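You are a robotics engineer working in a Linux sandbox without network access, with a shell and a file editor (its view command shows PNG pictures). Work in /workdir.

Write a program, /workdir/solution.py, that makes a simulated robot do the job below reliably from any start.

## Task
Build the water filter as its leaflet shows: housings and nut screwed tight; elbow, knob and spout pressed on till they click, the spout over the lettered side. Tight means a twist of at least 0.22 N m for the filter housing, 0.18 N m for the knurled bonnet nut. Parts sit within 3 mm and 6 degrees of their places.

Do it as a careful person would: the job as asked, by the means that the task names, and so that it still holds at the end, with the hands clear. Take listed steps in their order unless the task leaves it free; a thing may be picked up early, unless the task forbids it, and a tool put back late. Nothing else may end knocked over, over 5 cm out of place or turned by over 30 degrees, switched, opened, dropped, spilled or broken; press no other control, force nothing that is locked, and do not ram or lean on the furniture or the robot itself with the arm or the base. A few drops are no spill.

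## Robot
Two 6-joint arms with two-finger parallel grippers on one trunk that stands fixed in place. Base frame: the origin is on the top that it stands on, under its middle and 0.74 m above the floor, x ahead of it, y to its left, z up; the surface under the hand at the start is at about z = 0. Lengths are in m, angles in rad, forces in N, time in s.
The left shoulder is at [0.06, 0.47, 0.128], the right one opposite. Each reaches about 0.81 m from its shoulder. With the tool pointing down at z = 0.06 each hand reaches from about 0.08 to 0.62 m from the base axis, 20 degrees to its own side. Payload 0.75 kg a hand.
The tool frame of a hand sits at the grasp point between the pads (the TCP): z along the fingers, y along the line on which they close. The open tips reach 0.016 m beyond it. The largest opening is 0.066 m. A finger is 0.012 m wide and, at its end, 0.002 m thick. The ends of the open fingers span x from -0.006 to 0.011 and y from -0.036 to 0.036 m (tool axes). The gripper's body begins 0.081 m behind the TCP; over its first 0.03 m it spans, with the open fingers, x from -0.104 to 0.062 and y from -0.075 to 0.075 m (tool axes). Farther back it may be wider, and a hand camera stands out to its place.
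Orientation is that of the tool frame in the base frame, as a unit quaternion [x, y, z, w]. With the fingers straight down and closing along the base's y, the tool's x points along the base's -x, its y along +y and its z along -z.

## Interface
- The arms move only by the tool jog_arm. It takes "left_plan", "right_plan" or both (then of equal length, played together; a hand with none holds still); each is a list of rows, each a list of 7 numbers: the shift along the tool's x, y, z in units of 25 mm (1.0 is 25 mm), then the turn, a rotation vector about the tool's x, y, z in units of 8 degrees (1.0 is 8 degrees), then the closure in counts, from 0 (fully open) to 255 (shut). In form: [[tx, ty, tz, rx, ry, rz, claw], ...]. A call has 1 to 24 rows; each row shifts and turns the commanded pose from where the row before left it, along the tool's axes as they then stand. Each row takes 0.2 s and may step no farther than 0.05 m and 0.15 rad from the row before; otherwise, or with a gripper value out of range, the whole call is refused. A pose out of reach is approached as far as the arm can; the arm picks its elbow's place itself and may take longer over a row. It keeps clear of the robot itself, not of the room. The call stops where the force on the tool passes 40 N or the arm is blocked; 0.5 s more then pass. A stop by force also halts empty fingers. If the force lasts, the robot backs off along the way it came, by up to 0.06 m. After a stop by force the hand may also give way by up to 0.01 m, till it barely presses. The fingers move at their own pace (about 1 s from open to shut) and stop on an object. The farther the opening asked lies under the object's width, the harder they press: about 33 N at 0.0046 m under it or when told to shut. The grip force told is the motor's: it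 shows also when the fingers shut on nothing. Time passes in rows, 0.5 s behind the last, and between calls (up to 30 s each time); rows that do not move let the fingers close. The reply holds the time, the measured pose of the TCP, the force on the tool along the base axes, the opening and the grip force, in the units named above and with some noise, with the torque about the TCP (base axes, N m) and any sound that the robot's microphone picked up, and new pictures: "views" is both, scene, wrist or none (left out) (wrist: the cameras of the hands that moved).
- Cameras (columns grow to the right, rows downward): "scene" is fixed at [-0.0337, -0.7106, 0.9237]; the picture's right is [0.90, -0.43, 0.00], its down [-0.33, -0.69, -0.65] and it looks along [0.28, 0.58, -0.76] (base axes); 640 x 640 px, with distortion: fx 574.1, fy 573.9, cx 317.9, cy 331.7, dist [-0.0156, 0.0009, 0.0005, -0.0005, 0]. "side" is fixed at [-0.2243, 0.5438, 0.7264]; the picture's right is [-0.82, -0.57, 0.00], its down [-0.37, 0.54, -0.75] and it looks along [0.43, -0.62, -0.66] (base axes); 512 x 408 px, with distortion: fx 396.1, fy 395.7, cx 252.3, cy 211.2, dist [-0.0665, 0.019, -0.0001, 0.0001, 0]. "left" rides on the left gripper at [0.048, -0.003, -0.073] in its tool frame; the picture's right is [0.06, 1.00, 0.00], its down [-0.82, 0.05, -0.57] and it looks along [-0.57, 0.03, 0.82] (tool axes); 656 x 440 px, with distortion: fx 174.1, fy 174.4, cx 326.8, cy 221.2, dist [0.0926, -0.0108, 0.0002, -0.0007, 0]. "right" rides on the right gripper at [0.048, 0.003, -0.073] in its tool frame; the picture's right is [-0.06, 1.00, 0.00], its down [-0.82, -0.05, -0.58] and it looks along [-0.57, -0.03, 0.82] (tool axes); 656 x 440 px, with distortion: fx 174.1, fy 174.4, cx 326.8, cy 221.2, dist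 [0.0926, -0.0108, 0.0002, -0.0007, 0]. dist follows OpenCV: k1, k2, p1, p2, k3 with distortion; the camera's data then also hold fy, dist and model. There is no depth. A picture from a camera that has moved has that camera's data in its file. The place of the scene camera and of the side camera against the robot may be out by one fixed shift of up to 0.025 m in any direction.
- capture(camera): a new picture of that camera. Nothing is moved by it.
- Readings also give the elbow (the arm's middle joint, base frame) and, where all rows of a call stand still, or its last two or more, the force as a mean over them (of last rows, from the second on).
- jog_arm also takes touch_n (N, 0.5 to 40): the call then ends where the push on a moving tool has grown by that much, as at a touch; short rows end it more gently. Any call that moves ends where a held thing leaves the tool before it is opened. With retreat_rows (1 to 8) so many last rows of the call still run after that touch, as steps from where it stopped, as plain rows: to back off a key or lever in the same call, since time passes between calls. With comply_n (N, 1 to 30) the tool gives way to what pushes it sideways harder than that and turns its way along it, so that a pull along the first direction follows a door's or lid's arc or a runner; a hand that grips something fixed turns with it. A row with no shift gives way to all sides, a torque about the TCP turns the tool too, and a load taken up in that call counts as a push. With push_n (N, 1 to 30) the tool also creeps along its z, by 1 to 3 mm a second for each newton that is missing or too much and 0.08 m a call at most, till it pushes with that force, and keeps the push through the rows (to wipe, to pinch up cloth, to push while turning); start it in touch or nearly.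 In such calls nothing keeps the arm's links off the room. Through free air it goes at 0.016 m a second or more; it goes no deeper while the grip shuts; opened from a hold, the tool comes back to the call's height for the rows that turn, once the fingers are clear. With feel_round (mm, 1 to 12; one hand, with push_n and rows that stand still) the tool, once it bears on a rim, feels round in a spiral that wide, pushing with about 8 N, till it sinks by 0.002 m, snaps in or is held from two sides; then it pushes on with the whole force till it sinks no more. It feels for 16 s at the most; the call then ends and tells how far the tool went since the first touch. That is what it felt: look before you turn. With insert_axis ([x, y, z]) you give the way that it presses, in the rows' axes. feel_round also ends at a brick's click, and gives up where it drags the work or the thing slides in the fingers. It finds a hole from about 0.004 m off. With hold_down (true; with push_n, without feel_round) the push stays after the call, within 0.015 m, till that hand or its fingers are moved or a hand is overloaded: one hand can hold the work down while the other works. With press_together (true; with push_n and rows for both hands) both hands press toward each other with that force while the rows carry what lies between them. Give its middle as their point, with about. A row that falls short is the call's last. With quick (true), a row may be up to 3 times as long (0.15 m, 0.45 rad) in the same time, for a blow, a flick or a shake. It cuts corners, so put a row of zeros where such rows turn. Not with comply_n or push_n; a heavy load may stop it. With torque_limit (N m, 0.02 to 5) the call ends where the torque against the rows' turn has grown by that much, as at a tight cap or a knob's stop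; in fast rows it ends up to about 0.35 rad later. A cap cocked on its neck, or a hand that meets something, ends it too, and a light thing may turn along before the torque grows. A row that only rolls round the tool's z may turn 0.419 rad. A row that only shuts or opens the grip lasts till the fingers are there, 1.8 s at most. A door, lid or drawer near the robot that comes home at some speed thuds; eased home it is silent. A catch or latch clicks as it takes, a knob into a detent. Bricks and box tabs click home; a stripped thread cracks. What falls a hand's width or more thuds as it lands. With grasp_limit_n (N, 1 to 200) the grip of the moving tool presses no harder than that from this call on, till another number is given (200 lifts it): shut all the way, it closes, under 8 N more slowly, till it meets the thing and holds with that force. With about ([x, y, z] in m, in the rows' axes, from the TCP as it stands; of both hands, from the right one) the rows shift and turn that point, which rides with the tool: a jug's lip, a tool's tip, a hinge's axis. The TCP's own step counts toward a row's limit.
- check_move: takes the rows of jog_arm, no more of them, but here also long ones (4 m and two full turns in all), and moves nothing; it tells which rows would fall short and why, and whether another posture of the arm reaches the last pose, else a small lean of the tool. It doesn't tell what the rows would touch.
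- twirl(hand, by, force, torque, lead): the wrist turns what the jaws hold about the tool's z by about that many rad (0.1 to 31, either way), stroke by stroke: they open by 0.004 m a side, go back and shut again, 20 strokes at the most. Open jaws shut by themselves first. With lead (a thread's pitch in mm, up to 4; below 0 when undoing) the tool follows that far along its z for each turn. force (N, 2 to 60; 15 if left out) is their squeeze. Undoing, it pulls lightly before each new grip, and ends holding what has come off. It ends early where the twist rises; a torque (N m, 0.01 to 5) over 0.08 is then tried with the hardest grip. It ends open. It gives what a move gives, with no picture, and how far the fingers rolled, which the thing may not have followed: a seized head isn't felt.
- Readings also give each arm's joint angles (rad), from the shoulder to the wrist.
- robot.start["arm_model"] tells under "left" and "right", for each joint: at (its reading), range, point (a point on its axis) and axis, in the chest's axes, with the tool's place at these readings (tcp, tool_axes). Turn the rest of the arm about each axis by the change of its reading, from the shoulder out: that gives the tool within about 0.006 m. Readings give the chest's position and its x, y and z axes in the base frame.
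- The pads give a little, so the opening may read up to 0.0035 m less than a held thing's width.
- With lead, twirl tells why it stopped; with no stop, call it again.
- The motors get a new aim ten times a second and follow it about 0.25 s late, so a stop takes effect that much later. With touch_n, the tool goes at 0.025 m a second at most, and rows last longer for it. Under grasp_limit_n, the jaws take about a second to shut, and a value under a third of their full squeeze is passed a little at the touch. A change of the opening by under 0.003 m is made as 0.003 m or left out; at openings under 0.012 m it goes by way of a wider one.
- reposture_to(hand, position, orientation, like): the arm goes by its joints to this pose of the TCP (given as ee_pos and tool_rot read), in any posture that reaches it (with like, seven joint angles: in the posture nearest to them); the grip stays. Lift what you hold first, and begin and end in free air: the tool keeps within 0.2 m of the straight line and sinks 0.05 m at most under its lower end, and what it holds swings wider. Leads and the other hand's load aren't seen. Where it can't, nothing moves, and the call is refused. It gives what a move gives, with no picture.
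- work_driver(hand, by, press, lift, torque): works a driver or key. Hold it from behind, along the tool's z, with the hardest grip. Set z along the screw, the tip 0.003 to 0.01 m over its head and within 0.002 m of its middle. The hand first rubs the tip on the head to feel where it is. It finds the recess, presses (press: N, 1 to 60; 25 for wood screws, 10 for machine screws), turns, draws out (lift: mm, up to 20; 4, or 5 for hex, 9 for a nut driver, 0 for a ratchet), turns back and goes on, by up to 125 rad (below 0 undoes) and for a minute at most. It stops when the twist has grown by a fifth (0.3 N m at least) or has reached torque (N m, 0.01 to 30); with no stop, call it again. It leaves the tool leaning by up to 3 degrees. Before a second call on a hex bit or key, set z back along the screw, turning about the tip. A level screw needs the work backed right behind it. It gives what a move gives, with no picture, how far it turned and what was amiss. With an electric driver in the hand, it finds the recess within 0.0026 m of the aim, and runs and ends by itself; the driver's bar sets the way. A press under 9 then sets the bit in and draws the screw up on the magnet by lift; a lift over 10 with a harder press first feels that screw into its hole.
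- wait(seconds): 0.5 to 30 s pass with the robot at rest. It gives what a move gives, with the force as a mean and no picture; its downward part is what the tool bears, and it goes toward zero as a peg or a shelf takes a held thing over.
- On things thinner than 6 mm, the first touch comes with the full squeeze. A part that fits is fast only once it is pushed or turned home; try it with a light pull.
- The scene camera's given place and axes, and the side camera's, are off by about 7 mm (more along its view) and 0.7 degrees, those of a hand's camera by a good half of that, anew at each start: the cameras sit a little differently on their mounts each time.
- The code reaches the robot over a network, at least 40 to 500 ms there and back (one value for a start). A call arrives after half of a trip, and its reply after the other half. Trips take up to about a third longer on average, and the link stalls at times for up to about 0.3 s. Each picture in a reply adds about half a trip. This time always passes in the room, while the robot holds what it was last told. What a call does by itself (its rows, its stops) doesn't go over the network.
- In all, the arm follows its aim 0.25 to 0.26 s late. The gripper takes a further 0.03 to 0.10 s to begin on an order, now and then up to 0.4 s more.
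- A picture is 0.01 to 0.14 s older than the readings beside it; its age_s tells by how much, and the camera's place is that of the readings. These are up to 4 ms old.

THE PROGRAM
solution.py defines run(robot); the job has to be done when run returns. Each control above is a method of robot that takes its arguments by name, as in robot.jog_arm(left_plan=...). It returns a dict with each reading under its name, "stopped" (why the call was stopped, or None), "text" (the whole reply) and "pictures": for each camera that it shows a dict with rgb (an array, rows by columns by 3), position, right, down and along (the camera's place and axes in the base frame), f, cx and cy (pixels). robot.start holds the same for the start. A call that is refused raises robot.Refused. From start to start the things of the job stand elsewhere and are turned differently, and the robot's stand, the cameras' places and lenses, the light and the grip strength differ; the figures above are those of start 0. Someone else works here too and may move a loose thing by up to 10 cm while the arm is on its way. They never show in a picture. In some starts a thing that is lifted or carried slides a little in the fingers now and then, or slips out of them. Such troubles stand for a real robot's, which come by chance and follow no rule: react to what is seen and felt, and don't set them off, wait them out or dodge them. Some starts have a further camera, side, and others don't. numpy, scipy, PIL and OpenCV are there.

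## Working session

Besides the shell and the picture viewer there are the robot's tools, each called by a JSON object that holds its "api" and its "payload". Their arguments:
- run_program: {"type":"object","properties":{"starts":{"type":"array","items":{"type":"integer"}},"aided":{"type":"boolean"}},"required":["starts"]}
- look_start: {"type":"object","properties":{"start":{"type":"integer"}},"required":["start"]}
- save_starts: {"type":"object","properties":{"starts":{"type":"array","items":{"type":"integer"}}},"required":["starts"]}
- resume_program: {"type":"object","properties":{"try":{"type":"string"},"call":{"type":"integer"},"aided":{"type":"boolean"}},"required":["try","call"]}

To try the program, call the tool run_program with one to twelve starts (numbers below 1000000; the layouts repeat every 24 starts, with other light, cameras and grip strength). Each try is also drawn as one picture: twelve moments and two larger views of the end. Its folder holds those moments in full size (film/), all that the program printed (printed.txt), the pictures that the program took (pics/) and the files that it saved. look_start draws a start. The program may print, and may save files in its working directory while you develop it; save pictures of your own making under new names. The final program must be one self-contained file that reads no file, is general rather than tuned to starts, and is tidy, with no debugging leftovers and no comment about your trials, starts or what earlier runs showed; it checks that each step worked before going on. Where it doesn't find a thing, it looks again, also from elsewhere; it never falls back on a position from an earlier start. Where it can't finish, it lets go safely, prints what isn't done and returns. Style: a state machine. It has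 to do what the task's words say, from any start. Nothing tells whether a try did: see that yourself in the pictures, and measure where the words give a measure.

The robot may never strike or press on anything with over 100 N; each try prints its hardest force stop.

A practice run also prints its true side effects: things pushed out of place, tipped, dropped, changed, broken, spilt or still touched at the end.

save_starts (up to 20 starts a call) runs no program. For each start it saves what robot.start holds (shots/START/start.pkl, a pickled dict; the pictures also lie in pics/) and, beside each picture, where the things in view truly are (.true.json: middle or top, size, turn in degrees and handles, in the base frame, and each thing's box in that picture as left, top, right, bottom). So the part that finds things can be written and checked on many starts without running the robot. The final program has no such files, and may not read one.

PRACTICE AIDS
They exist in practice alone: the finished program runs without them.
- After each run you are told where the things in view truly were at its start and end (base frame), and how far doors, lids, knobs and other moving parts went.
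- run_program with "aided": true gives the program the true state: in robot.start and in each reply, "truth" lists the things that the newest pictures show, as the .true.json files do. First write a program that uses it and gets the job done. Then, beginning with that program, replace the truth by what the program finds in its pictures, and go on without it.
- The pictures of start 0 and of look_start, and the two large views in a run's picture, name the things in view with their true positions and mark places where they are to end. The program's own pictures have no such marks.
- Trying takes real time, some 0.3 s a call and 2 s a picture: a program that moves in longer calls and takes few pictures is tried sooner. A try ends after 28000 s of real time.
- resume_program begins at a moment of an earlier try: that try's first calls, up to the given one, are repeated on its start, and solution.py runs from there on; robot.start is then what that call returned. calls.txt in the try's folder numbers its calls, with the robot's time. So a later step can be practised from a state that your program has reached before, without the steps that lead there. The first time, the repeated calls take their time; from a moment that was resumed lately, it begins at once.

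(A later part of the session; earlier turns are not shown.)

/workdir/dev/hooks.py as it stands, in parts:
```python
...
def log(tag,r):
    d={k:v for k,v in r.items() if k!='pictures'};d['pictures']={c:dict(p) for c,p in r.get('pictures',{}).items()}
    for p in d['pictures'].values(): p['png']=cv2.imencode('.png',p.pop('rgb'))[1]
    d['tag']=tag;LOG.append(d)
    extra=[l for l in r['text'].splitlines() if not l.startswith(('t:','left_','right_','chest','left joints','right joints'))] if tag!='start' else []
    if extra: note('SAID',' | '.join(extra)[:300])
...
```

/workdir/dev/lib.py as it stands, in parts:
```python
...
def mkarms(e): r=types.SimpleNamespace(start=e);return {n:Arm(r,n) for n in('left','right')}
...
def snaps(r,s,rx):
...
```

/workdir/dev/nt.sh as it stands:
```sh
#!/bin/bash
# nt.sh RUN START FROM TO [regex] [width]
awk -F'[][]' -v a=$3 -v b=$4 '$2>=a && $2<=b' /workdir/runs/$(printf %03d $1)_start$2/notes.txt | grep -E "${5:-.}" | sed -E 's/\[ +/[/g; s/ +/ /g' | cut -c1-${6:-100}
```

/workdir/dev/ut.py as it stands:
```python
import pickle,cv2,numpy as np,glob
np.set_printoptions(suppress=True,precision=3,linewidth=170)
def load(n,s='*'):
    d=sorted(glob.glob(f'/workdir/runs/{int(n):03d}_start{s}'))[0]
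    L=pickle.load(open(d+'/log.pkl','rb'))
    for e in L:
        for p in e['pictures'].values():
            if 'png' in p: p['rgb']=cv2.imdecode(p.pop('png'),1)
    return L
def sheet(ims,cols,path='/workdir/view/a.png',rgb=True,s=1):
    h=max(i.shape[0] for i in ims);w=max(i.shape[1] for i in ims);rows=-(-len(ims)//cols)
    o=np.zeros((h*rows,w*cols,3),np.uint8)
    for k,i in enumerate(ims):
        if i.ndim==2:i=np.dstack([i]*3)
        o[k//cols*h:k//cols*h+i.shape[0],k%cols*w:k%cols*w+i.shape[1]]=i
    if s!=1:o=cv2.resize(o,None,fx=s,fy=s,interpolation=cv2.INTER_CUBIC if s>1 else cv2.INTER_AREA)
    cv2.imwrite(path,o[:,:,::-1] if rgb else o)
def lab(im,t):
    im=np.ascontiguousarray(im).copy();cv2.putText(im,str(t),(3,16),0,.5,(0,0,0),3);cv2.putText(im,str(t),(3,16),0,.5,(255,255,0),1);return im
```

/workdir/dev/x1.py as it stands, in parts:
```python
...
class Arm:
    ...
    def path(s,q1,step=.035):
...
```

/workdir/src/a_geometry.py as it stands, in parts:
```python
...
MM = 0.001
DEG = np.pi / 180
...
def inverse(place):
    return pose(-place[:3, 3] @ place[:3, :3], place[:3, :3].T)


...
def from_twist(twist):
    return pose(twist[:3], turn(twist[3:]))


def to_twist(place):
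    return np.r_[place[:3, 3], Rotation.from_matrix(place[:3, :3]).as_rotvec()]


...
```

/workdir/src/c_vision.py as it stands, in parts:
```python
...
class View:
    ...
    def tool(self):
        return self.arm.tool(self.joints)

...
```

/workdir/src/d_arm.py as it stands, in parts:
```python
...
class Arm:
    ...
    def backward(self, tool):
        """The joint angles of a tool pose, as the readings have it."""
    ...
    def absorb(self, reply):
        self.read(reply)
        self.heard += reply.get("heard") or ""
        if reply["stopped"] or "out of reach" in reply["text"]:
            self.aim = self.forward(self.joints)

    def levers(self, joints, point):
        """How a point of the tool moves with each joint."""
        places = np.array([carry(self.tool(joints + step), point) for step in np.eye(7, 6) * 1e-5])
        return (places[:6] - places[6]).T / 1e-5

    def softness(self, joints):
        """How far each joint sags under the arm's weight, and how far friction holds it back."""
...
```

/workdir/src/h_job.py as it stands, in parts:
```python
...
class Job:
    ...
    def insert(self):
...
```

```bash
cd /workdir; dev/nt.sh 15 5 0 9999 "PLAN|SAID|SLID|  end|  pressed|SWEEP|PRESS|TRUE (in|free|after|turned)|Trouble|Error" 120;  grep feel runs/015_start5/notes.txt | cut -d' ' -f1 | tr '\n' ' '
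```

```text
[646] PLAN valve core right 1.6 lean -10 yaws 92 87
[740] end 48.1 [0.9 -0.6 12.3] [-0.36 0.18 -0.05]
[741] TRUE in [71. 2.3 75. ] [0.051, 0.099] yaw -58.0 tilt 8 | mine [71.8 0.6 71.1] | base [0.167, -0.036] -78.0
[744] TRUE free [110.2 -0.9 38. ] [0.027, 0.049] yaw 210.0 tilt 90 | mine [74. 0. 70.7] | base [0.167, -0.036] -78.0
[745] TRUE after [110.2 -0.9 38. ] [0.027, 0.049] yaw 210.0 tilt 90 | mine [74. 0. 53.] | base [0.167, -0.036] -78.0
[745] PLAN bonnet nut right 2.8 lean -20 yaws 27 72
[770] end 48.4 [-0.5 -1.5 12.7] [-0.33 0.1 -0.03]
[771] TRUE in [73.8 0.7 55. ] [0.048, 0.061] yaw 30.0 tilt 0 | mine [74. 0.2 54.9] | base [0.167, -0.036] -78.0
[774] TRUE free [73.8 0.7 55. ] [0.048, 0.061] yaw 30.0 tilt 0 | mine [74. 0. 54.1] | base [0.167, -0.036] -78.0
[774] SWEEP right -14.999999999999998 13
[786] TRUE turned [73.8 0.7 54. ] [0.048, 0.061] yaw -60.0 tilt 0 | mine [74. 0. 54.1] | base [0.167, -0.036] -78.0
[799] TRUE turned [73.8 0.7 54. ] [0.047, 0.06] yaw 210.0 tilt 0 | mine [74. 0. 52.7] | base [0.167, -0.036] -78.0
[813] TRUE turned [73.8 0.7 54. ] [0.047, 0.06] yaw 119.0 tilt 0 | mine [74. 0. 51.5] | base [0.167, -0.036] -78.0
[826] TRUE turned [73.8 0.7 53. ] [0.047, 0.06] yaw 29.0 tilt 0 | mine [74. 0. 50.1] | base [0.167, -0.036] -78.0
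[839] TRUE turned [73.8 0.7 53. ] [0.046, 0.059] yaw -60.0 tilt 0 | mine [74. 0. 49.2] | base [0.167, -0.036] -78.0
[852] TRUE turned [73.8 0.7 52. ] [0.046, 0.059] yaw 209.0 tilt 0 | mine [74. 0. 47.7] | base [0.167, -0.036] -78.0
[867] TRUE turned [73.8 0.7 52. ] [0.046, 0.059] yaw 120.0 tilt 0 | mine [74. 0. 46.3] | base [0.167, -0.036] -78.0
[881] TRUE turned [73.8 0.7 52. ] [0.045, 0.058] yaw 30.0 tilt 0 | mine [74. 0. 45.3] | base [0.167, -0.036] -78.0
[895] TRUE turned [73.8 0.7 51. ] [0.045, 0.058] yaw -59.0 tilt 0 | mine [74. 0. 44.6] | base [0.167, -0.036] -78.0
[907] TRUE turned [73.8 0.7 51. ] [0.044, 0.057] yaw 210.0 tilt 0 | mine [74. 0. 44.4] | base [0.167, -0.036] -78.0
[924] TRUE turned [73.8 0.7 51. ] [0.044, 0.057] yaw 120.0 tilt 0 | mine [74. 0. 42.6] | base [0.167, -0.036] -78.0
[946] TRUE turned [73.8 0.7 50. ] [0.044, 0.057] yaw 32.0 tilt 0 | mine [74. 0. 42.1] | base [0.167, -0.036] -78.0
[951] TRUE after [73.8 0.7 50. ] [0.044, 0.057] yaw 33.0 tilt 0 | mine [74. 0. 48.5] | base [0.167, -0.036] -78.0
[951] PLAN knob right 0.8 lean -10 yaws 0 87
[972] end 59.2 [2. 0.9 4.4] [-0.23 0.16 -0.02]
[973] TRUE in [74.2 2.6 69. ] [0.058, 0.081] yaw 61.0 tilt 0 | mine [75.3 1.4 70.8] | base [0.167, -0.036] -78.0
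[976] TRUE free [74.2 2.6 68. ] [0.057, 0.08] yaw 61.0 tilt 0 | mine [74. 0. 75.5] | base [0.167, -0.036] -78.0
[976] PRESS right 3.6 -10
[985] pressed 59.0 [0.8 1. 4.2]
[988] TRUE after [74.2 2.6 68. ] [0.057, 0.08] yaw 61.0 tilt 0 | mine [74. 0. 75.5] | base [0.167, -0.036] -78.0
[988] PLAN collar right 1.2 lean 0 yaws 77 -48
[1015] end 41.2 [-1.6 -4.6 11.1] [-0.22 0.13 -0.05]
[1016] TRUE in [131.4 2.7 47. ] [0.032, 0.062] yaw 226.0 tilt 21 | mine [130.2 -0.1 49.3] | base [0.167, -0.036] -78.0
[1019] TRUE free [131.2 1.8 46. ] [0.032, 0.061] yaw 226.0 tilt 19 | mine [130. -0. 46.8] | base [0.167, -0.036] -78.0
[1020] TRUE after [131.2 1.8 46. ] [0.032, 0.061] yaw 226.0 tilt 19 | mine [130. 0. 38.] | base [0.167, -0.036] -78.0
[1020] PLAN spout right -0.4 lean 0 yaws -169 -160
[1052] SAID heard: snap
[1052] end 32.5 [-0.2 3. 22.6] [-0.41 -0.06 0.06]
[1053] TRUE in [130.8 -19.6 97. ] [0.032, 0.161] yaw 1.0 tilt 0 | mine [130. -24.2 96.7] | base [0.167, -0.036] -78.0
[1056] TRUE free [130.8 -19.6 96. ] [0.032, 0.161] yaw 1.0 tilt 0 | mine [130. -20.8 96.8] | base [0.167, -0.036] -78.0
[1057] TRUE after [130.8 -19.6 96. ] [0.032, 0.161] yaw 1.0 tilt 0 | mine [130. -20.8 96.1] | base [0.167, -0.036] -78.0
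[673] [674] [675] [676] [677] [678] [679] [680] [681] [682] [683] [684] [685] [686] [687] [688] [689] [690] [691] [692] [693] [694] [696] [697] [698] [699] [700] [701] [702] [703] [704] [705] [706] [707] [708] [709] [710] [711] [712] [713] [714] [715] [716] [717] [718] [719] [721] [722] [723] [724] [725] [726] [727] [728] [729] [730] [731] [732] [733] [734] [735] [736] [737] [738] [1013] 
```

```bash
cd /workdir && dev/nt.sh 15 5 646 700 "moved|hold|TRUE|creep|sink|feel" 125 | sed 's/| base.*//' | awk 'NR<36 || NR%4==0'; echo; dev/nt.sh 15 5 988 1016 "moved|hold|TRUE|sink|feel|pinch" 125 | sed 's/| base.*//'; dev/nt.sh 15 5 915 950 " turn "; python - <<'E'
import sys;sys.path.insert(0,'dev')
from ut import *
L=load(15,5);ims=[]
for i,e in enumerate(L):
    if 'right' in e['pictures'] and (0<i<98 or 342<i<372): ims.append(lab(cv2.resize(e['pictures']['right']['rgb'][130:280,265:375],None,fx=2.4,fy=2.4,interpolation=cv2.INTER_CUBIC),i+646))
sheet(ims,6)
E
```

```text
[648] part moved [0.2 -0.4 -0. -0.2 0.4 0. ] [0.27]
[648] TRUE hover [146.1 -144.5 23. ] [0.0, 0.046] yaw -40.0 tilt 0 | mine [144.7 -146.2 22.3] 
[650] creep [-0.3 -0. -7.8] [-1. 6. -7. 8. 3. -4.]
[651] creep [-0.7 0.5 -3. ] [-0. 7. -7. 9. 3. -3.]
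[652] creep [-0.7 -0. -0.5] [0. 7. -7. 10. 2. -3.]
[653] part moved [0. 0.2 0.1 -0.1 0.3 -0. ] [0.271]
[653] TRUE at [146.1 -144.5 23. ] [0.0, 0.046] yaw -40.0 tilt 0 | mine [144.8 -146.1 22.4] 
[654] TRUE shut [146.1 -144.5 23. ] [0.0, 0.046] yaw -40.0 tilt 0 | mine [144.8 -146.6 22.4] 
[656] hold [0.3 -0. -0.9 0.1 -0.7 -0. ] [0.52 0.54] gap 0.0059
[656] base moved [-0.7 -0.4 -1.1 -1.5 1.3 2.4] [0.672]
[656] TRUE over [74.9 1.5 98. ] [0.075, 0.121] yaw -44.0 tilt 0 | mine [75.5 0.8 98.1] 
[658] hold [8.9 0. 8. -0.6 -3.9 0.2] [0.46 0.56] gap 0.0059
[658] base moved [-0.5 -0.1 -0.4 -0.8 -0.2 -0.1] [0.682]
[658] TRUE near [73. 1.9 87. ] [0.064, 0.11] yaw -44.0 tilt 0 | mine [73.8 0.4 88. ] 
[658] creep [-0.4 -0.4 -11.5] [3. 6. -5. 7. 0. 5.]
[659] creep [-0.7 -1.1 -6.5] [3. 5. -4. 7. 1. 4.]
[660] creep [-0.5 -0.6 -1.4] [3. 5. -5. 7. 3. 4.]
[661] creep [-0.3 -0.9 -0.3] [2. 5. -4. 8. 3. 4.]
[662] creep [0.9 1. 0.2] [2. 5. -5. 7. 2. 4.]
[663] creep [0.6 0.7 0.1] [2. 5. -5. 7. 1. 3.]
[664] creep [0.6 0.7 0.1] [2. 5. -5. 6. -0. 3.]
[665] creep [0.6 0.7 0.1] [2. 5. -5. 6. -2. 3.]
[666] creep [-1. -2.4 -0.4] [2. 5. -4. 6. 2. 4.]
[667] creep [0.7 0.1 -0.2] [2. 5. -4. 5. 1. 5.]
[668] creep [0.5 -0.2 -0.2] [2. 5. -4. 4. 1. 5.]
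[669] creep [0.5 -0.2 -0.2] [2. 5. -4. 4. 1. 5.]
[670] sink [-0.3 -0.4 53.7] 0.1 [1.1 5.3 0.1] [-0.21 0.21 -0.05]
[671] sink [-1.1 1.1 52.6] 0.1 [0.9 2.1 8.9] [-0.35 0.12 0.05]
[672] sink [-1.5 1.3 52.6] 0.1 [1.4 2.5 9.8] [-0.43 0.03 0.03]
[673] feel [-1.8 1.1 52.5] [1. 1.4 7.7]
[674] feel [-1.6 1.1 52.5] [1.7 5.5 12. ]
[675] feel [-1.6 1.1 52.5] [0.1 2.6 9.5]
[676] feel [1.3 0.5 52. ] [-0.9 -1.6 8.1]
[677] feel [1.2 0.3 51.9] [2.3 4.7 11.9]
[678] feel [1.2 0.2 51.9] [2.9 5.6 13.2]
[679] feel [1.1 0.2 51.9] [1. -1.3 9.5]
[683] feel [-1.2 0.6 52. ] [-2. -2.4 10.6]
[687] feel [2.9 -0.2 51. ] [-0.4 -0.9 7.7]
[691] feel [2. -0.5 50.9] [0.1 -3.9 9.8]
[694] sink [-2. 0.3 50.7] 0.1 [1.1 0.4 11.3] [-0.36 -0.04 0.04]
[698] feel [-3.1 0.8 50.6] [0.5 1.5 10. ]

[988] base moved [-0.1 0. 0.2 0.9 0.2 0.3] [0.735]
[988] TRUE after [74.2 2.6 68. ] [0.057, 0.08] yaw 61.0 tilt 0 | mine [74. 0. 75.5] 
[989] part moved [0.4 -0.4 0.2 -0.2 0. 0. ] [0.541]
[989] TRUE hover [205.6 -95.8 8. ] [0.0, 0.016] yaw -10.0 tilt 0 | mine [206.1 -97.4 8.2] 
[994] part moved [0.1 0. 0.3 0. 0.4 -0. ] [0.51]
[994] TRUE at [205.6 -95.8 8. ] [0.0, 0.016] yaw -10.0 tilt 0 | mine [206.3 -97.4 8.4] 
[995] pinch [2. 0.2 11.9] gap 0.0329
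[995] TRUE shut [206.5 -96. 8. ] [0.0, 0.016] yaw -10.0 tilt 0 | mine [206.4 -97.3 8.4] 
[997] hold [0.5 -0.1 0.3 0.2 -0.4 -0. ] [0.52 0.58] gap 0.0329
[997] base moved [-0.2 0.2 0. -0.3 -1.1 0.8] [0.539]
[997] TRUE over [129.8 0. 75. ] [0.067, 0.083] yaw 225.0 tilt 0 | mine [130.5 -2. 75.4] 
[999] hold [0.3 -0.1 -0.1 0.3 -0. 0. ] [0.51 0.52] gap 0.0329
[999] base moved [0.7 -0.1 -0.2 0.7 0.8 -0.5] [0.591]
[999] TRUE near [128.1 1.4 65. ] [0.057, 0.073] yaw 225.0 tilt 0 | mine [127.9 -0.2 65.5] 
[1010] sink [-0.2 0.4 47.1] 0.1 [0.9 0.7 -1.5] [-0.21 0.21 -0.03]
[1011] sink [-1.1 0.5 45.7] 0.1 [-1.2 -2.7 6.9] [0.19 0.05 -0.07]
[1012] sink [-1.1 0.5 45.7] 0.1 [-0.2 -0.8 11.7] [-0.06 0.16 -0.05]
[1013] feel [0.5 -1.1 42.7] [2. 1. 3.5]
[1013] sink [0.5 -1.1 42.7] 0.1 [2. 1. 3.5] [0.2 -0.18 0.03]
[1014] sink [0.4 -0.4 41.7] 0.1 [0.1 -3.6 9.1] [-0.11 0.14 -0.02]
[1014] sink [0.4 -0.4 41.7] 0.1 [0.1 -3.6 9.1] [-0.11 0.14 -0.02]
[1015] sink [0.3 -0.2 41.3] 0.1 [-1.6 -4.6 11.1] [-0.22 0.13 -0.05]
[1016] TRUE in [131.4 2.7 47. ] [0.032, 0.062] yaw 226.0 tilt 21 | mine [130.2 -0.1 49.3] 
[918] turn 7.5 [-0.2 -0.6 43. ] T -0.0 [5.8 10. 0.8] 0.0322 30.6
[919] turn 22.5 [-0.4 -0.5 43. ] T 0.01 [4.9 10.2 1.5] 0.0322 30.3
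[920] turn 37.5 [-0.3 -0.2 42.8] T -0.09 [5.2 9.8 0.9] 0.0322 29.7
[921] turn 52.5 [-0.2 0.1 42.7] T -0.07 [5. 12.1 -0.2] 0.0322 30.0
[922] turn 67.5 [-0.1 0.4 42.5] T -0.09 [5. 12.7 0.8] 0.0322 29.8
[923] turn 82.5 [0.1 0.6 42.4] T -0.07 [-2. -10. 6.2] 0.0322 30.2
[940] turn 7.5 [0.2 -0.6 42.5] T -0.04 [3.2 9.1 2.4] 0.0322 29.6
[941] turn 22.5 [0.2 -0.5 42.3] T -0.12 [4.5 8.1 2. ] 0.0322 29.5
[942] turn 37.5 [0.2 -0.4 42.2] T -0.01 [3.7 7.7 2.7] 0.0322 30.0
[943] turn 52.5 [0.2 0.2 42. ] T -0.03 [3.1 6.9 3.4] 0.0322 29.8
[944] turn 67.5 [0.2 -0.1 42. ] T 0.05 [4.4 9.9 1.5] 0.0322 30.2
[945] turn 82.5 [0.4 0.3 41.9] T 0.22 [-3.1 -10.4 5. ] 0.0322 30.6
```

View /workdir/view/a.png

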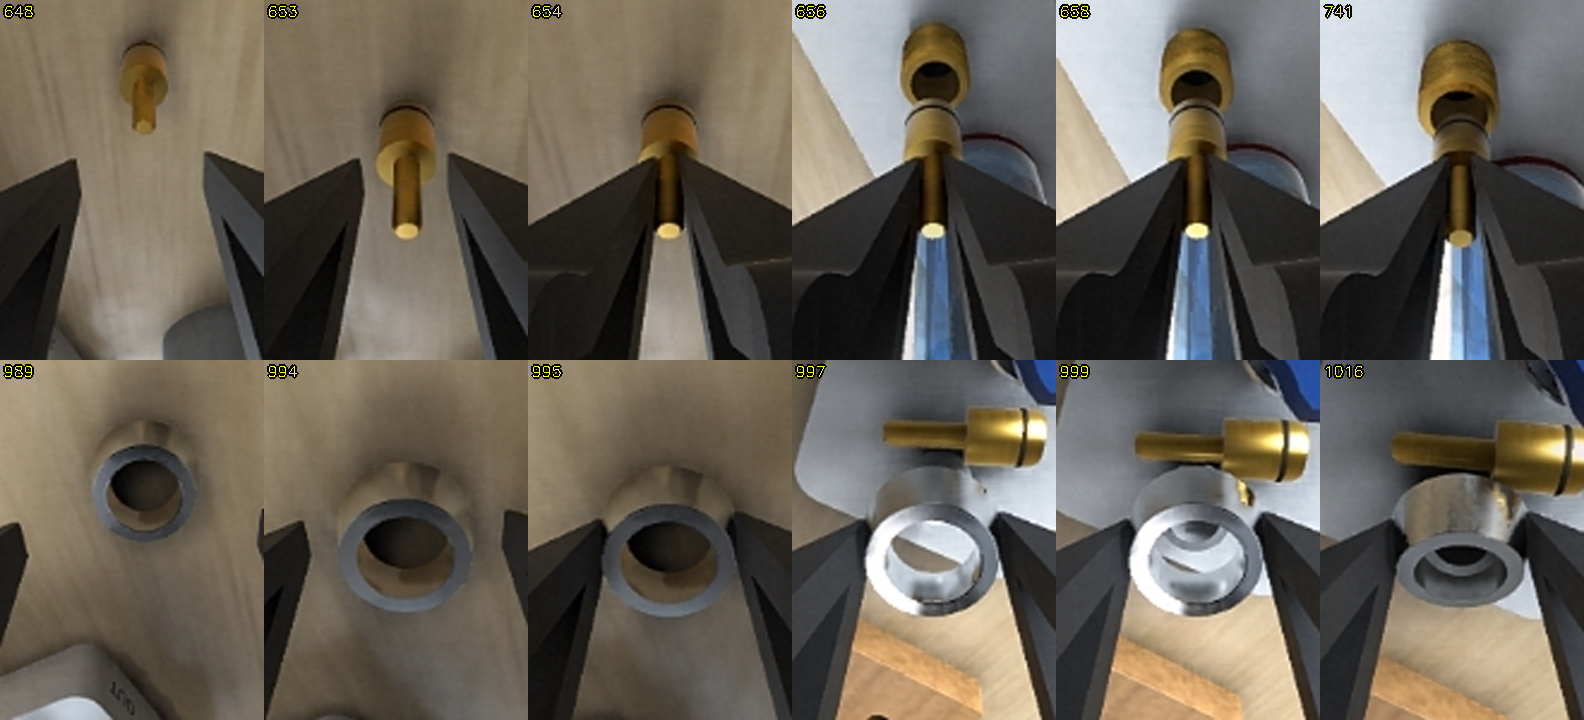

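```bash
cd /workdir/dev && export OMP_NUM_THREADS=1 OPENBLAS_NUM_THREADS=1 && python - <<'E'
from lib import *
L=pickle.load(open('../runs/015_start5/log.pkl','rb'));a=mkarms(L[0])['right']
c=pickle.load(open('../runs/014_start5/snaps.pkl','rb'))['check'][646];a.aim=c['arms'][1]['aim'][1]
for i,e in enumerate(L[1:],647):
    rows=e['args'].get('right_plan')
    if rows is None: continue
    b=a.backward(a.aim)
    for row in rows: a.aim=a.aim@from_twist(np.array(row[:6])*np.repeat([.025,8*DEG],3))
    q0=a.joints;a.absorb(e);n=a.backward(a.aim)
    if 659<=i<=672 or 1001<=i<=1011: print(i,len(rows),'daim',np.round((n-b)[:5]/MM,1),'dq',np.round((a.joints-q0)[:5]/MM,1),'lag',np.round((n-a.joints+a.softness(a.joints)[0])[:5]/MM,1),'tau',np.round(a.levers(a.joints,0*Z).T@a.force+np.array([to_twist(a.tool(a.joints+s)@inverse(a.tool()))[3:]/1e-5 for s in np.eye(6)*1e-5])@a.torque,2)[:5])
print(a.softness(a.joints))
E
grep "==" ../runs/015_start5/notes.txt | awk '{print $1,$3,$(NF-2),$NF}' | awk 'NR%5==0' | tr '\n' ';'
```

```text
659 1 daim [ -3.    6.1   7.3   6.2 -13. ] dq [ -0.2   9.2   6.6   0.7 -15.8] lag [ 2.8 14.2  5.   9.7 -2.5] tau [-0.06 -1.79 -1.91 -0.11 -0.31]
660 1 daim [ -0.1   8.5   7.6   1.2 -12.8] dq [  0.    5.6  11.6   1.1 -17.1] lag [ 2.7 17.1  0.9  9.8  1.9] tau [ 0.12 -1.91 -2.15 -0.01 -0.36]
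661 1 daim [ 0.   1.   3.7  0.5 -4.8] dq [ 0.7  2.3  1.1  0.4 -3.3] lag [ 2.1 15.7  3.5  9.9  0.4] tau [ 0.15 -1.79 -1.7  -0.01 -0.12]
662 1 daim [  0.3 -10.6  -7.9  -4.7   9.7] dq [ 0.4 -0.1  1.   1.2  7.3] lag [ 2.   5.3 -5.5  4.1  2.8] tau [ 0.22  0.6   0.84 -0.03  0.1 ]
663 1 daim [ 0.  -0.1  0.6 -0.6 -9.1] dq [-0.1 -0.4  0.3 -1.  -2. ] lag [ 2.1  5.6 -5.2  4.5 -4.3] tau [-0.12  0.78  1.43 -0.04  0.74]
664 1 daim [-0.  -0.2  0.2 -0.5 -1.5] dq [0. 0. 0. 0. 0.] lag [ 2.1  5.3 -5.   4.  -5.9] tau [-0.07  0.66  1.39  0.    0.82]
665 1 daim [-0.  -0.   0.  -0.3 -1.1] dq [0. 0. 0. 0. 0.] lag [ 2.1  5.3 -5.   3.7 -7. ] tau [-0.19  0.7   2.05 -0.02  1.17]
666 1 daim [-0.  -0.   0.  -0.3 -1.1] dq [ -0.2   1.3  -1.9  -0.7 -11.9] lag [ 2.2  4.1 -3.1  4.1  3.8] tau [ 0.22  0.3  -1.2   0.02 -0.84]
667 1 daim [-0.   0.7 -1.1  1.9 10.9] dq [-0.2 -0.8  0.3  3.3 12.3] lag [ 2.4  5.6 -4.5  2.6  2.3] tau [ 0.3   1.08  0.69 -0.09 -0.2 ]
668 1 daim [-0.4 -0.4  0.2 -1.9 -6.7] dq [ 0.2  0.1  0.1 -1.  -2. ] lag [ 1.8  5.1 -4.5  1.7 -2.4] tau [-0.03  0.41 -0.2   0.12 -0.11]
669 1 daim [ 0.1  0.   0.1 -1.1  3.5] dq [0. 0. 0. 0. 0.] lag [ 1.9  5.1 -4.4  0.6  1.2] tau [-0.06  0.42 -0.09  0.15 -0.05]
670 1 daim [-0.1  0.   0.  -0.7  0.1] dq [0. 0. 0. 0. 0.] lag [ 1.8  5.1 -4.4 -0.   1.2] tau [ 0.19  0.06 -1.51  0.3  -0.78]
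671 1 daim [ -0.1  14.7  11.9   0.1 -11.9] dq [-0.6  2.3  1.7 -2.4 -9.5] lag [ 2.3 17.5  5.8  2.4 -1.1] tau [-0.02 -3.14 -3.11  0.08 -0.4 ]
672 1 daim [-0.3  2.3  1.7  3.7 -5.2] dq [ 0.6  0.2 -0.1 -1.1 -2. ] lag [ 1.4 19.6  7.6  7.2 -4.3] tau [-0.18 -3.46 -3.52 -0.06 -0.51]
1001 1 daim [ -0.4   6.   10.   -1.6 -18. ] dq [ -3.2   4.7   9.5   0.3 -16.1] lag [-3.  17.3 -2.9 -2.8  6.9] tau [ 0.08 -1.64 -1.71  0.18 -0.09]
1002 1 daim [ 0.3 -0.2  2.9  1.8 -4.7] dq [ 0.2  4.   1.   0.1 -5. ] lag [-2.9 13.  -1.1 -1.   7.2] tau [-0.07 -1.45 -1.4   0.07  0.06]
1003 1 daim [ 0.  -9.  -7.6 -0.7  8.1] dq [-0.4  0.8 -1.5 -4.9  4.6] lag [-2.4  3.3 -7.2  3.1 10.7] tau [-0.13  0.41 -0.77  0.09 -0.71]
1004 1 daim [ 0.1  0.4 -0.9  4.3 -6.1] dq [0. 0. 0. 0. 0.] lag [-2.3  3.7 -8.   7.4  4.6] tau [0.47 0.69 1.36 0.14 0.47]
1005 1 daim [ 0.1 -0.   0.   0.9 -0.2] dq [0. 0. 0. 0. 0.] lag [-2.2  3.7 -8.   8.3  4.4] tau [-0.01  0.75  1.67 -0.19  0.67]
1006 1 daim [ 0.1  0.   0.   0.9 -0.2] dq [0. 0. 0. 0. 0.] lag [-2.1  3.7 -8.   9.3  4.3] tau [-0.18  0.63  1.86 -0.21  0.81]
1007 1 daim [ 0.1 -0.   0.   0.9 -0.2] dq [0. 0. 0. 0. 0.] lag [-2.   3.7 -8.  10.2  4.1] tau [-0.12  0.71  2.19 -0.25  0.99]
1008 1 daim [ 0.1  0.  -0.   0.9 -0.2] dq [0. 0. 0. 0. 0.] lag [-1.9  3.7 -8.  11.1  3.9] tau [-0.03  0.78  2.35 -0.23  1.07]
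1009 1 daim [ 0.1 -0.   0.   0.9 -0.2] dq [ 1.4 -0.3  0.8  7.1 -0.4] lag [-3.2  4.  -8.9  5.   4.1] tau [0.32 0.38 0.65 0.   0.45]
1010 1 daim [-1.8 -0.2  0.5 -5.2 -1.2] dq [-0.2  0.5 -1.1 -7.  -1.6] lag [-4.8  3.4 -7.3  6.8  4.5] tau [-0.21  0.72  0.3   0.01  0.08]
1011 1 daim [ 2.3 15.2 10.6  3.  -7.4] dq [ 0.2  5.  -0.7  2.4 -4.3] lag [-2.7 13.7  3.9  7.4  1.4] tau [-0.06 -2.3  -0.86  0.15  0.42]
(array([0.   , 0.006, 0.007, 0.   , 0.   , 0.   ]), array([0.002, 0.006, 0.007, 0.002, 0.004, 0.003]))
[658] insert 895.3 1093;[745] approach 970.3 1289;[774] screw 1007.6 1332;[958] grasp 1246.6 1817;[987] inspect 1281.0 1850;[996] bring 1295.3 1865;[1020] plan 1322.6 1907;[1053] release 1371.7 1987;
```

```bash
cd /workdir && ls && wc -l src/*.py dev/*.py && cat build.py
```

```text
build.py
dev
pics
runs
shots
solution.py
src
start0
view
    80 src/a_geometry.py
   242 src/b_shapes.py
   219 src/c_vision.py
   184 src/d_arm.py
    77 src/e_calibration.py
    85 src/f_room.py
   411 src/h_job.py
     1 dev/_resume.py
     1 dev/_x.py
    49 dev/c1.py
     9 dev/c2.py
    28 dev/c3.py
    18 dev/cam0.py
     9 dev/ed.py
    88 dev/ef.py
    12 dev/hold.py
    76 dev/hooks.py
    32 dev/k1.py
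    34 dev/kin.py
    14 dev/lag.py
    24 dev/lag2.py
    26 dev/lag3.py
    25 dev/lib.py
    10 dev/mont.py
    21 dev/prof.py
     5 dev/res.py
    11 dev/sn.py
    28 dev/stat.py
     9 dev/t1.py
    23 dev/t2.py
    33 dev/t3.py
     7 dev/t4.py
     5 dev/t5.py
    19 dev/ut.py
    11 dev/v1.py
    15 dev/v2.py
    16 dev/v3.py
    39 dev/x0.py
    71 dev/x1.py
  2067 total
"""python build.py [final | dev [extra.py]]: joins src/*.py into solution.py; lines ending in #D are for development only."""
import sys,glob,re
def text(dev):
    t='\n\n'.join(open(f).read().strip('\n')+'\n' for f in sorted(glob.glob('/workdir/src/?_*.py')))
    if not dev: t=''.join(l for l in t.splitlines(True) if not l.rstrip().endswith('#D'))
    return t
if __name__=='__main__':
    dev=sys.argv[1]!='final';t=text(dev)
    if dev: t+='\n\n'+open('/workdir/dev/hooks.py').read()+''.join('\n'+open(f).read() for f in sys.argv[2:])
    open('/workdir/solution.py','w').write(t);compile(t,'solution.py','exec');print(len(t.splitlines()),'lines')
```

```bash
cd /workdir && cat src/a_geometry.py src/b_shapes.py
```

```text
"""Builds the water filter of the leaflet with two arms and their hand cameras.

The arms' readings are first calibrated against the filter base. Each part is then
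found by matching its model to the pictures, picked, measured in the fingers, set
in, fastened and looked at again. The class Job at the end is the state machine.
Poses are 4 x 4 matrices in the base frame; lengths are metres unless marked MM.
"""
import copy
from dataclasses import dataclass

import cv2
import numpy as np
from scipy.optimize import least_squares
from scipy.spatial.transform import Rotation

# ---------------------------------------------------------------- geometry

MM = 0.001
DEG = np.pi / 180
X, Y, Z = np.eye(3)


def turn(vector):
    """The rotation matrix of a rotation vector."""
    return cv2.Rodrigues(np.asarray(vector, float))[0]


def pose(at=(0, 0, 0), axes=np.eye(3)):
    result = np.eye(4)
    result[:3, :3], result[:3, 3] = axes, at
    return result


def spun(angle):
    return pose(axes=turn(Z * angle))


def inverse(place):
    return pose(-place[:3, 3] @ place[:3, :3], place[:3, :3].T)


def carry(place, points):
    return points @ place[:3, :3].T + place[:3, 3]


def raised(place, height):
    return pose(Z * height) @ place


def from_twist(twist):
    return pose(twist[:3], turn(twist[3:]))


def to_twist(place):
    return np.r_[place[:3, 3], Rotation.from_matrix(place[:3, :3]).as_rotvec()]


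def norm(vectors):
    return np.linalg.norm(vectors, axis=-1)


def unit(vectors):
    return vectors / (norm(vectors)[..., None] + 1e-12)


def wrap(angle):
    return (angle + np.pi) % (2 * np.pi) - np.pi


def heading(place):
    return np.arctan2(place[1, 0], place[0, 0])


def tilt(place):
    return np.arccos(np.clip(place[2, 2], -1, 1))


def pointing(yaw, lean=0.0):
    """Tool axes with the fingers down; a lean below 0 lowers the camera's side."""
    return turn(Z * yaw) @ turn(Y * (np.pi + lean))
# ------------------------------------------------------------------ shapes
# A solid gives its outline (points, tangents as long as the points lie apart,
# outward normals), tells what it hides from an eye and how far points are from it.


class Lathe:
    """A body of revolution, by its (radius, height) corners in MM from the bottom up."""

    def __init__(self, corners, colour=None, at=(0, 0, 0), axes=np.eye(3), rims=True):
        self.corners = np.array(corners, float) * MM
        self.colour, self.place = colour, pose(np.array(at) * MM, axes)
        self.sides = np.diff(self.corners, axis=0)
        self.faces = unit(self.sides[:, ::-1] * [1, -1])
        between = unit(np.vstack([self.faces[:1], self.faces]) + np.vstack([self.faces, self.faces[-1:]]))
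        between[0] += (0, 1)
        self.rims = [self.circle(corner, normal) for corner, normal in zip(self.corners, between)
                     if rims and corner[0] > 0]
        self.skin = np.hstack([self.circle(corner + side / 2, face)[:, ::2]
                               for corner, side, face in zip(self.corners, self.sides, self.faces)])

    @staticmethod
    def circle(corner, normal):
        count = 2 * int(np.clip(corner[0] / MM, 6, 20))
        angles = np.arange(count) * 2 * np.pi / count
        out = np.c_[np.cos(angles), np.sin(angles), 0 * angles]
        return np.array([out * corner[0] + Z * corner[1], np.cross(Z, out) * corner[0] * angles[1],
                         out * normal[0] + Z * normal[1]])

    def outline(self, eye):
        lines = [np.zeros((3, 0, 3))] + self.rims
        for corner, side, face in zip(self.corners, self.sides, self.faces):
            grazing = (corner @ face - eye[2] * face[1]) / (face[0] * norm(eye[:2]) + 1e-12)
            if face[0] < 0.9 or abs(grazing) > 0.95:
                continue
            count = int(np.clip(norm(side) / (4 * MM), 1, 12))
            along = corner + (np.arange(count)[:, None] + 0.5) / count * side
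            flat = np.array(np.broadcast_arrays(along, side / count, face))
            for sign in (-1, 1):
                angle = np.arctan2(eye[1], eye[0]) + sign * np.arccos(grazing)
                lines.append(flat @ [[np.cos(angle), np.sin(angle), 0], Z])
        return np.hstack(lines)

    def hides(self, points, eye):
        (x, y, z), (dx, dy, dz) = points.T, (eye - points).T
        hidden = np.zeros(len(points), bool)
        with np.errstate(all="ignore"):
            for (r0, z0), (r1, z1) in zip(self.corners, self.corners[1:]):
                if z0 == z1:
                    t = (z0 - z) / dz
                    r = np.hypot(x + t * dx, y + t * dy)
                    hidden |= (t > 0) & (t < 1) & ((r - r0) * (r - r1) < 0)
                    continue
                slope = (r1 - r0) / (z1 - z0)
                r, dr = r0 + slope * (z - z0), slope * dz
                a, b = dx * dx + dy * dy - dr * dr, x * dx + y * dy - r * dr
                root = np.sqrt(b * b - a * (x * x + y * y - r * r))
                for t in ((-b - root) / a, (-b + root) / a):
                    hidden |= (t > 0) & (t < 1) & ((z + t * dz - z0) * (z + t * dz - z1) < 0)
        return hidden

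    def distance(self, points):
        (radius, top), bottom = self.corners.max(0), self.corners[:, 1].min()
        return outside(np.c_[norm(points[:, :2]) - radius,
                             np.maximum(points[:, 2] - top, bottom - points[:, 2])])


class Slab:
    """A plate with rounded corners: length, width, corner radius, bottom and top in MM."""

    def __init__(self, length, width, corner, bottom, top, colour=None, at=(0, 0, 0), axes=np.eye(3)):
        self.half = np.array([length, width, top - bottom]) * MM / 2
        self.colour = colour
        self.place = pose(np.array(at) * MM, axes) @ pose(Z * (top + bottom) * MM / 2)
        rim, corner = [], corner * MM
        for side in range(4):
            out, along, _ = turn(Z * side * np.pi / 2).T
            depth, span = self.half[side % 2], self.half[1 - side % 2] - corner
            steps, step = np.linspace(-span, span, int(span / (3.5 * MM)) + 2, retstep=True)
            rim += [(out * depth + along * s, along * step, out + Z) for s in steps]
            for angle in np.array([22.5, 45, 67.5]) * DEG:
                normal = turn(Z * angle) @ out
                rim.append((out * (depth - corner) + along * span + normal * corner,
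                            np.cross(Z, normal) * corner * 0.4, normal + Z))
        self.rims = np.tile(np.array(rim).transpose(1, 0, 2), (1, 2, 1))
        self.rims[0, :, 2] = np.repeat([self.half[2], -self.half[2]], len(rim))
        spots = [(u, v, 1) for u in np.linspace(-0.9, 0.9, 12) for v in (-0.75, 0.75)]
        self.skin = np.array(np.broadcast_arrays(spots * self.half, X, Z))

    def outline(self, eye):
        return self.rims

    def hides(self, points, eye):
        with np.errstate(all="ignore"):
            a, b = (-self.half - points) / (eye - points), (self.half - points) / (eye - points)
        return np.maximum(np.minimum(a, b).max(1), 0) < np.minimum(np.maximum(a, b).min(1), 1)

    def distance(self, points):
        return outside(abs(points) - self.half)


class Wires:
    """Edges that hide nothing, by points on them and the tangents there."""

    def __init__(self, points, tangents):
        self.colour, self.place = None, pose()
        self.skin = np.array(np.broadcast_arrays(points, tangents, Z))

    def outline(self, eye):
        return self.skin

    def hides(self, points, eye):
        return np.zeros(len(points), bool)


def outside(excess):
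    """The signed distance from a box, given how far points lie beyond its sides."""
    return norm(np.maximum(excess, 0)) + np.minimum(excess.max(1), 0)


def wire(start, end):
    count = int(norm(end - start) / 3.5)
    return Wires(np.linspace(start, end, count + 2)[1:-1] * MM, (end - start) / count * MM)


def rod(radius, bottom, top, colour=None, **placing):
    return Lathe([(0, bottom), (radius, bottom), (radius, top), (0, top)], colour, **placing)


class Shape:
    """Solids joined into one thing. Its z is its axis, its origin the middle of its foot."""

    def __init__(self, *solids):
        self.solids = solids
        self.hull = np.vstack([carry(s.place, np.hstack([s.outline(X), s.skin])[0]) for s in solids])
        self.middle = (self.hull.min(0) + self.hull.max(0)) / 2
        self.radius = norm(self.hull - self.middle).max()

    def hides(self, points, eye):
        hidden = np.zeros(len(points), bool)
        for solid in self.solids:
            back = inverse(solid.place)
            hidden |= solid.hides(carry(back, points), carry(back, eye))
        return hidden

    def distance(self, points):
        return np.min([s.distance(carry(inverse(s.place), points)) for s in self.solids], axis=0)

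    def gather(self, solids, lines, eye):
        """Joins lines of the solids; gives points, tangents and which of them the eye sees."""
        points = np.vstack([carry(s.place, line[0]) for s, line in zip(solids, lines)])
        tangents, normals = np.hstack([line[1:] @ s.place[:3, :3].T for s, line in zip(solids, lines)])
        return points, tangents, ~self.hides(points + normals * 0.3 * MM, eye)

    def outline(self, eye):
        lines = [s.outline(carry(inverse(s.place), eye)) for s in self.solids]
        points, tangents, seen = self.gather(self.solids, lines, eye)
        return points[seen], tangents[seen]

    def patches(self, eye):
        """Points of known colour that the eye sees, with their colours' names."""
        points, _, seen = self.gather(self.solids, [s.skin for s in self.solids], eye)
        colours = np.concatenate([[s.colour or ""] * s.skin.shape[1] for s in self.solids])
        seen &= colours != ""
        return points[seen], colours[seen]


def socket(x, radius, bore, top, colour=None):
    return Lathe([(radius, 30), (radius, top), (bore, top), (0, top)], colour, at=(x, 0, 0))


def boss(x):
    return Lathe([(23, 30), (23, 44), (5.1, 44), (5.1, 56), (0, 56)], at=(x, 0, 0))


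def cartridge(colour):
    cap = [(6.8, 0), (17, 0), (17, 6), (6.8, 6)]
    return Shape(Lathe(cap, "blue"), Lathe([(16.5, 6), (16.5, 30), (16.5, 55), (16.5, 79)], colour, rims=False),
                 Lathe(cap, "blue", at=(0, 0, 79)))


def gooseneck():
    """The spout's tube: up from the sleeve, then over toward -y and down again."""
    angles = np.linspace(0, np.pi, 7)
    bends = np.vstack([(0, 0, 37), np.c_[0 * angles, 26 * np.cos(angles) - 26, 98.5 + 26 * np.sin(angles)],
                       (0, -52, 86)])
    for start, step in zip(bends, np.diff(bends, axis=0)):
        yield Lathe([(4.5, 0), (4.5, norm(step))], at=start, rims=False,
                    axes=turn(X * np.arctan2(-step[1], step[2])))


INLET, SEDIMENT, CARBON, TAP, OUTLET = -134, -76, 9, 74, 130    # MM along the base
FINGER_EDGES = np.array([[(7.6, 34.66, 17.0), (15.9, 52.78, -24.3)], [(5.6, 32.82, 16.8), (-5.2, 33.13, 13.0)],
                         [(-2.15, 33.08, 14.5), (-22.4, 38.75, -40.65)]])
OPEN_FINGERS = Shape(*[wire(*ends * [1, side, 1]) for ends in FINGER_EDGES for side in (-1, 1)])
SHAPES = {
    "robot": Shape(rod(55, 0, 120), rod(45, 120, 800, at=(-10, 0, 0)),
                   *[rod(radius, 0, top, at=(60, y, 0)) for y in (-470, 470) for radius, top in ((105, 15), (70, 160))]),
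    "leaflet": Shape(Slab(300, 450, 2, -20, 0, at=(456, -410, 141), axes=turn(Y * -70 * DEG))),
    "base": Shape(Slab(310, 90, 10.5, 3, 30, "pale"), boss(SEDIMENT), boss(CARBON), socket(INLET, 11, 6.55, 54),
                  socket(TAP, 11.5, 7.9, 52), socket(OUTLET, 10.5, 6.7, 46)),
    "rack": Shape(Slab(230, 84, 4, 0, 22, "brown")),
    "check valve": Shape(Lathe([(0, 0), (5.6, 0), (5.6, 8.5), (3.4, 12), (0, 12)], "green")),
    "elbow": Shape(rod(5.8, 0, 11, "grey"), Lathe([(0, 11), (8.6, 11), (8.6, 33.5), (7.2, 35), (0, 35)], "grey"),
                   rod(7, 0, 21, "grey", at=(0, 0, 26), axes=turn(Y * -90 * DEG)),
                   rod(5.2, 21, 24, "blue", at=(0, 0, 26), axes=turn(Y * -90 * DEG))),
    "gasket": Shape(Lathe([(24.5, 0), (29, 0), (29, 5), (24.5, 5), (24.5, 0)], "red")),
    "sediment cartridge": cartridge("pale"),
    "carbon cartridge": cartridge("black"),
    "stopper": Shape(rod(5.5, 0, 9, "grey"), rod(12.6, 9, 12, "grey"), Lathe([(6.8, 12), (5.9, 22), (0, 22)], "grey")),
    "housing": Shape(Lathe([(28, 0), (27.7, 111), (0, 116)], "glass"), Lathe([(18.3, 116), (16.2, 130), (0, 130)], "blue")),
    "valve core": Shape(Lathe([(0, 0), (7.4, 0), (7.4, 6.3), (7.4, 8), (7.4, 24), (3.1, 24), (3.1, 46), (0, 46)], "brass")),
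    "bonnet nut": Shape(Lathe([(12.5, 0), (16.5, 0), (16.5, 13), (3.9, 13), (0, 13)])),
    "knob": Shape(Lathe([(3.4, 0), (9, 0), (9, 10), (14.4, 10), (14.4, 20), (12, 23), (0, 23)], "blue")),
    "collar": Shape(Lathe([(12.5, 0), (18, 0), (15, 16), (11.3, 16), (12.5, 0)])),
    "spout": Shape(rod(5.8, 0, 14), rod(15, 14, 17), rod(7, 17, 37), *gooseneck()),
}


class Thing:
    """Something on the table; its place is None while it is not known."""

    def __init__(self, kind, place=None):
        self.kind, self.shape, self.place = kind, SHAPES[kind], place

    def middle(self):
        return carry(self.place, self.shape.middle)

    def hides(self, points, eye):
        hidden = np.zeros(len(points), bool)
        near = norm(np.cross(unit(points - eye), self.middle() - eye)) < self.shape.radius
        if near.any():
            back = inverse(self.place)
            hidden[near] = self.shape.hides(carry(back, points[near]), carry(back, eye))
        return hidden


def finger_corners(gap, side):
    """Corners round one finger and its slide, in the tool's axes."""
    corners = [(x, gap / 2 / MM + y, z) for xs, ys, z in
               (((-5, 7), (0, 2), 16), ((-27, 23), (6, 35), -56), ((-18, 21), (8, 38), -81))
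               for x in xs for y in ys]
    return np.array(corners) * [1, side, 1] * MM
```

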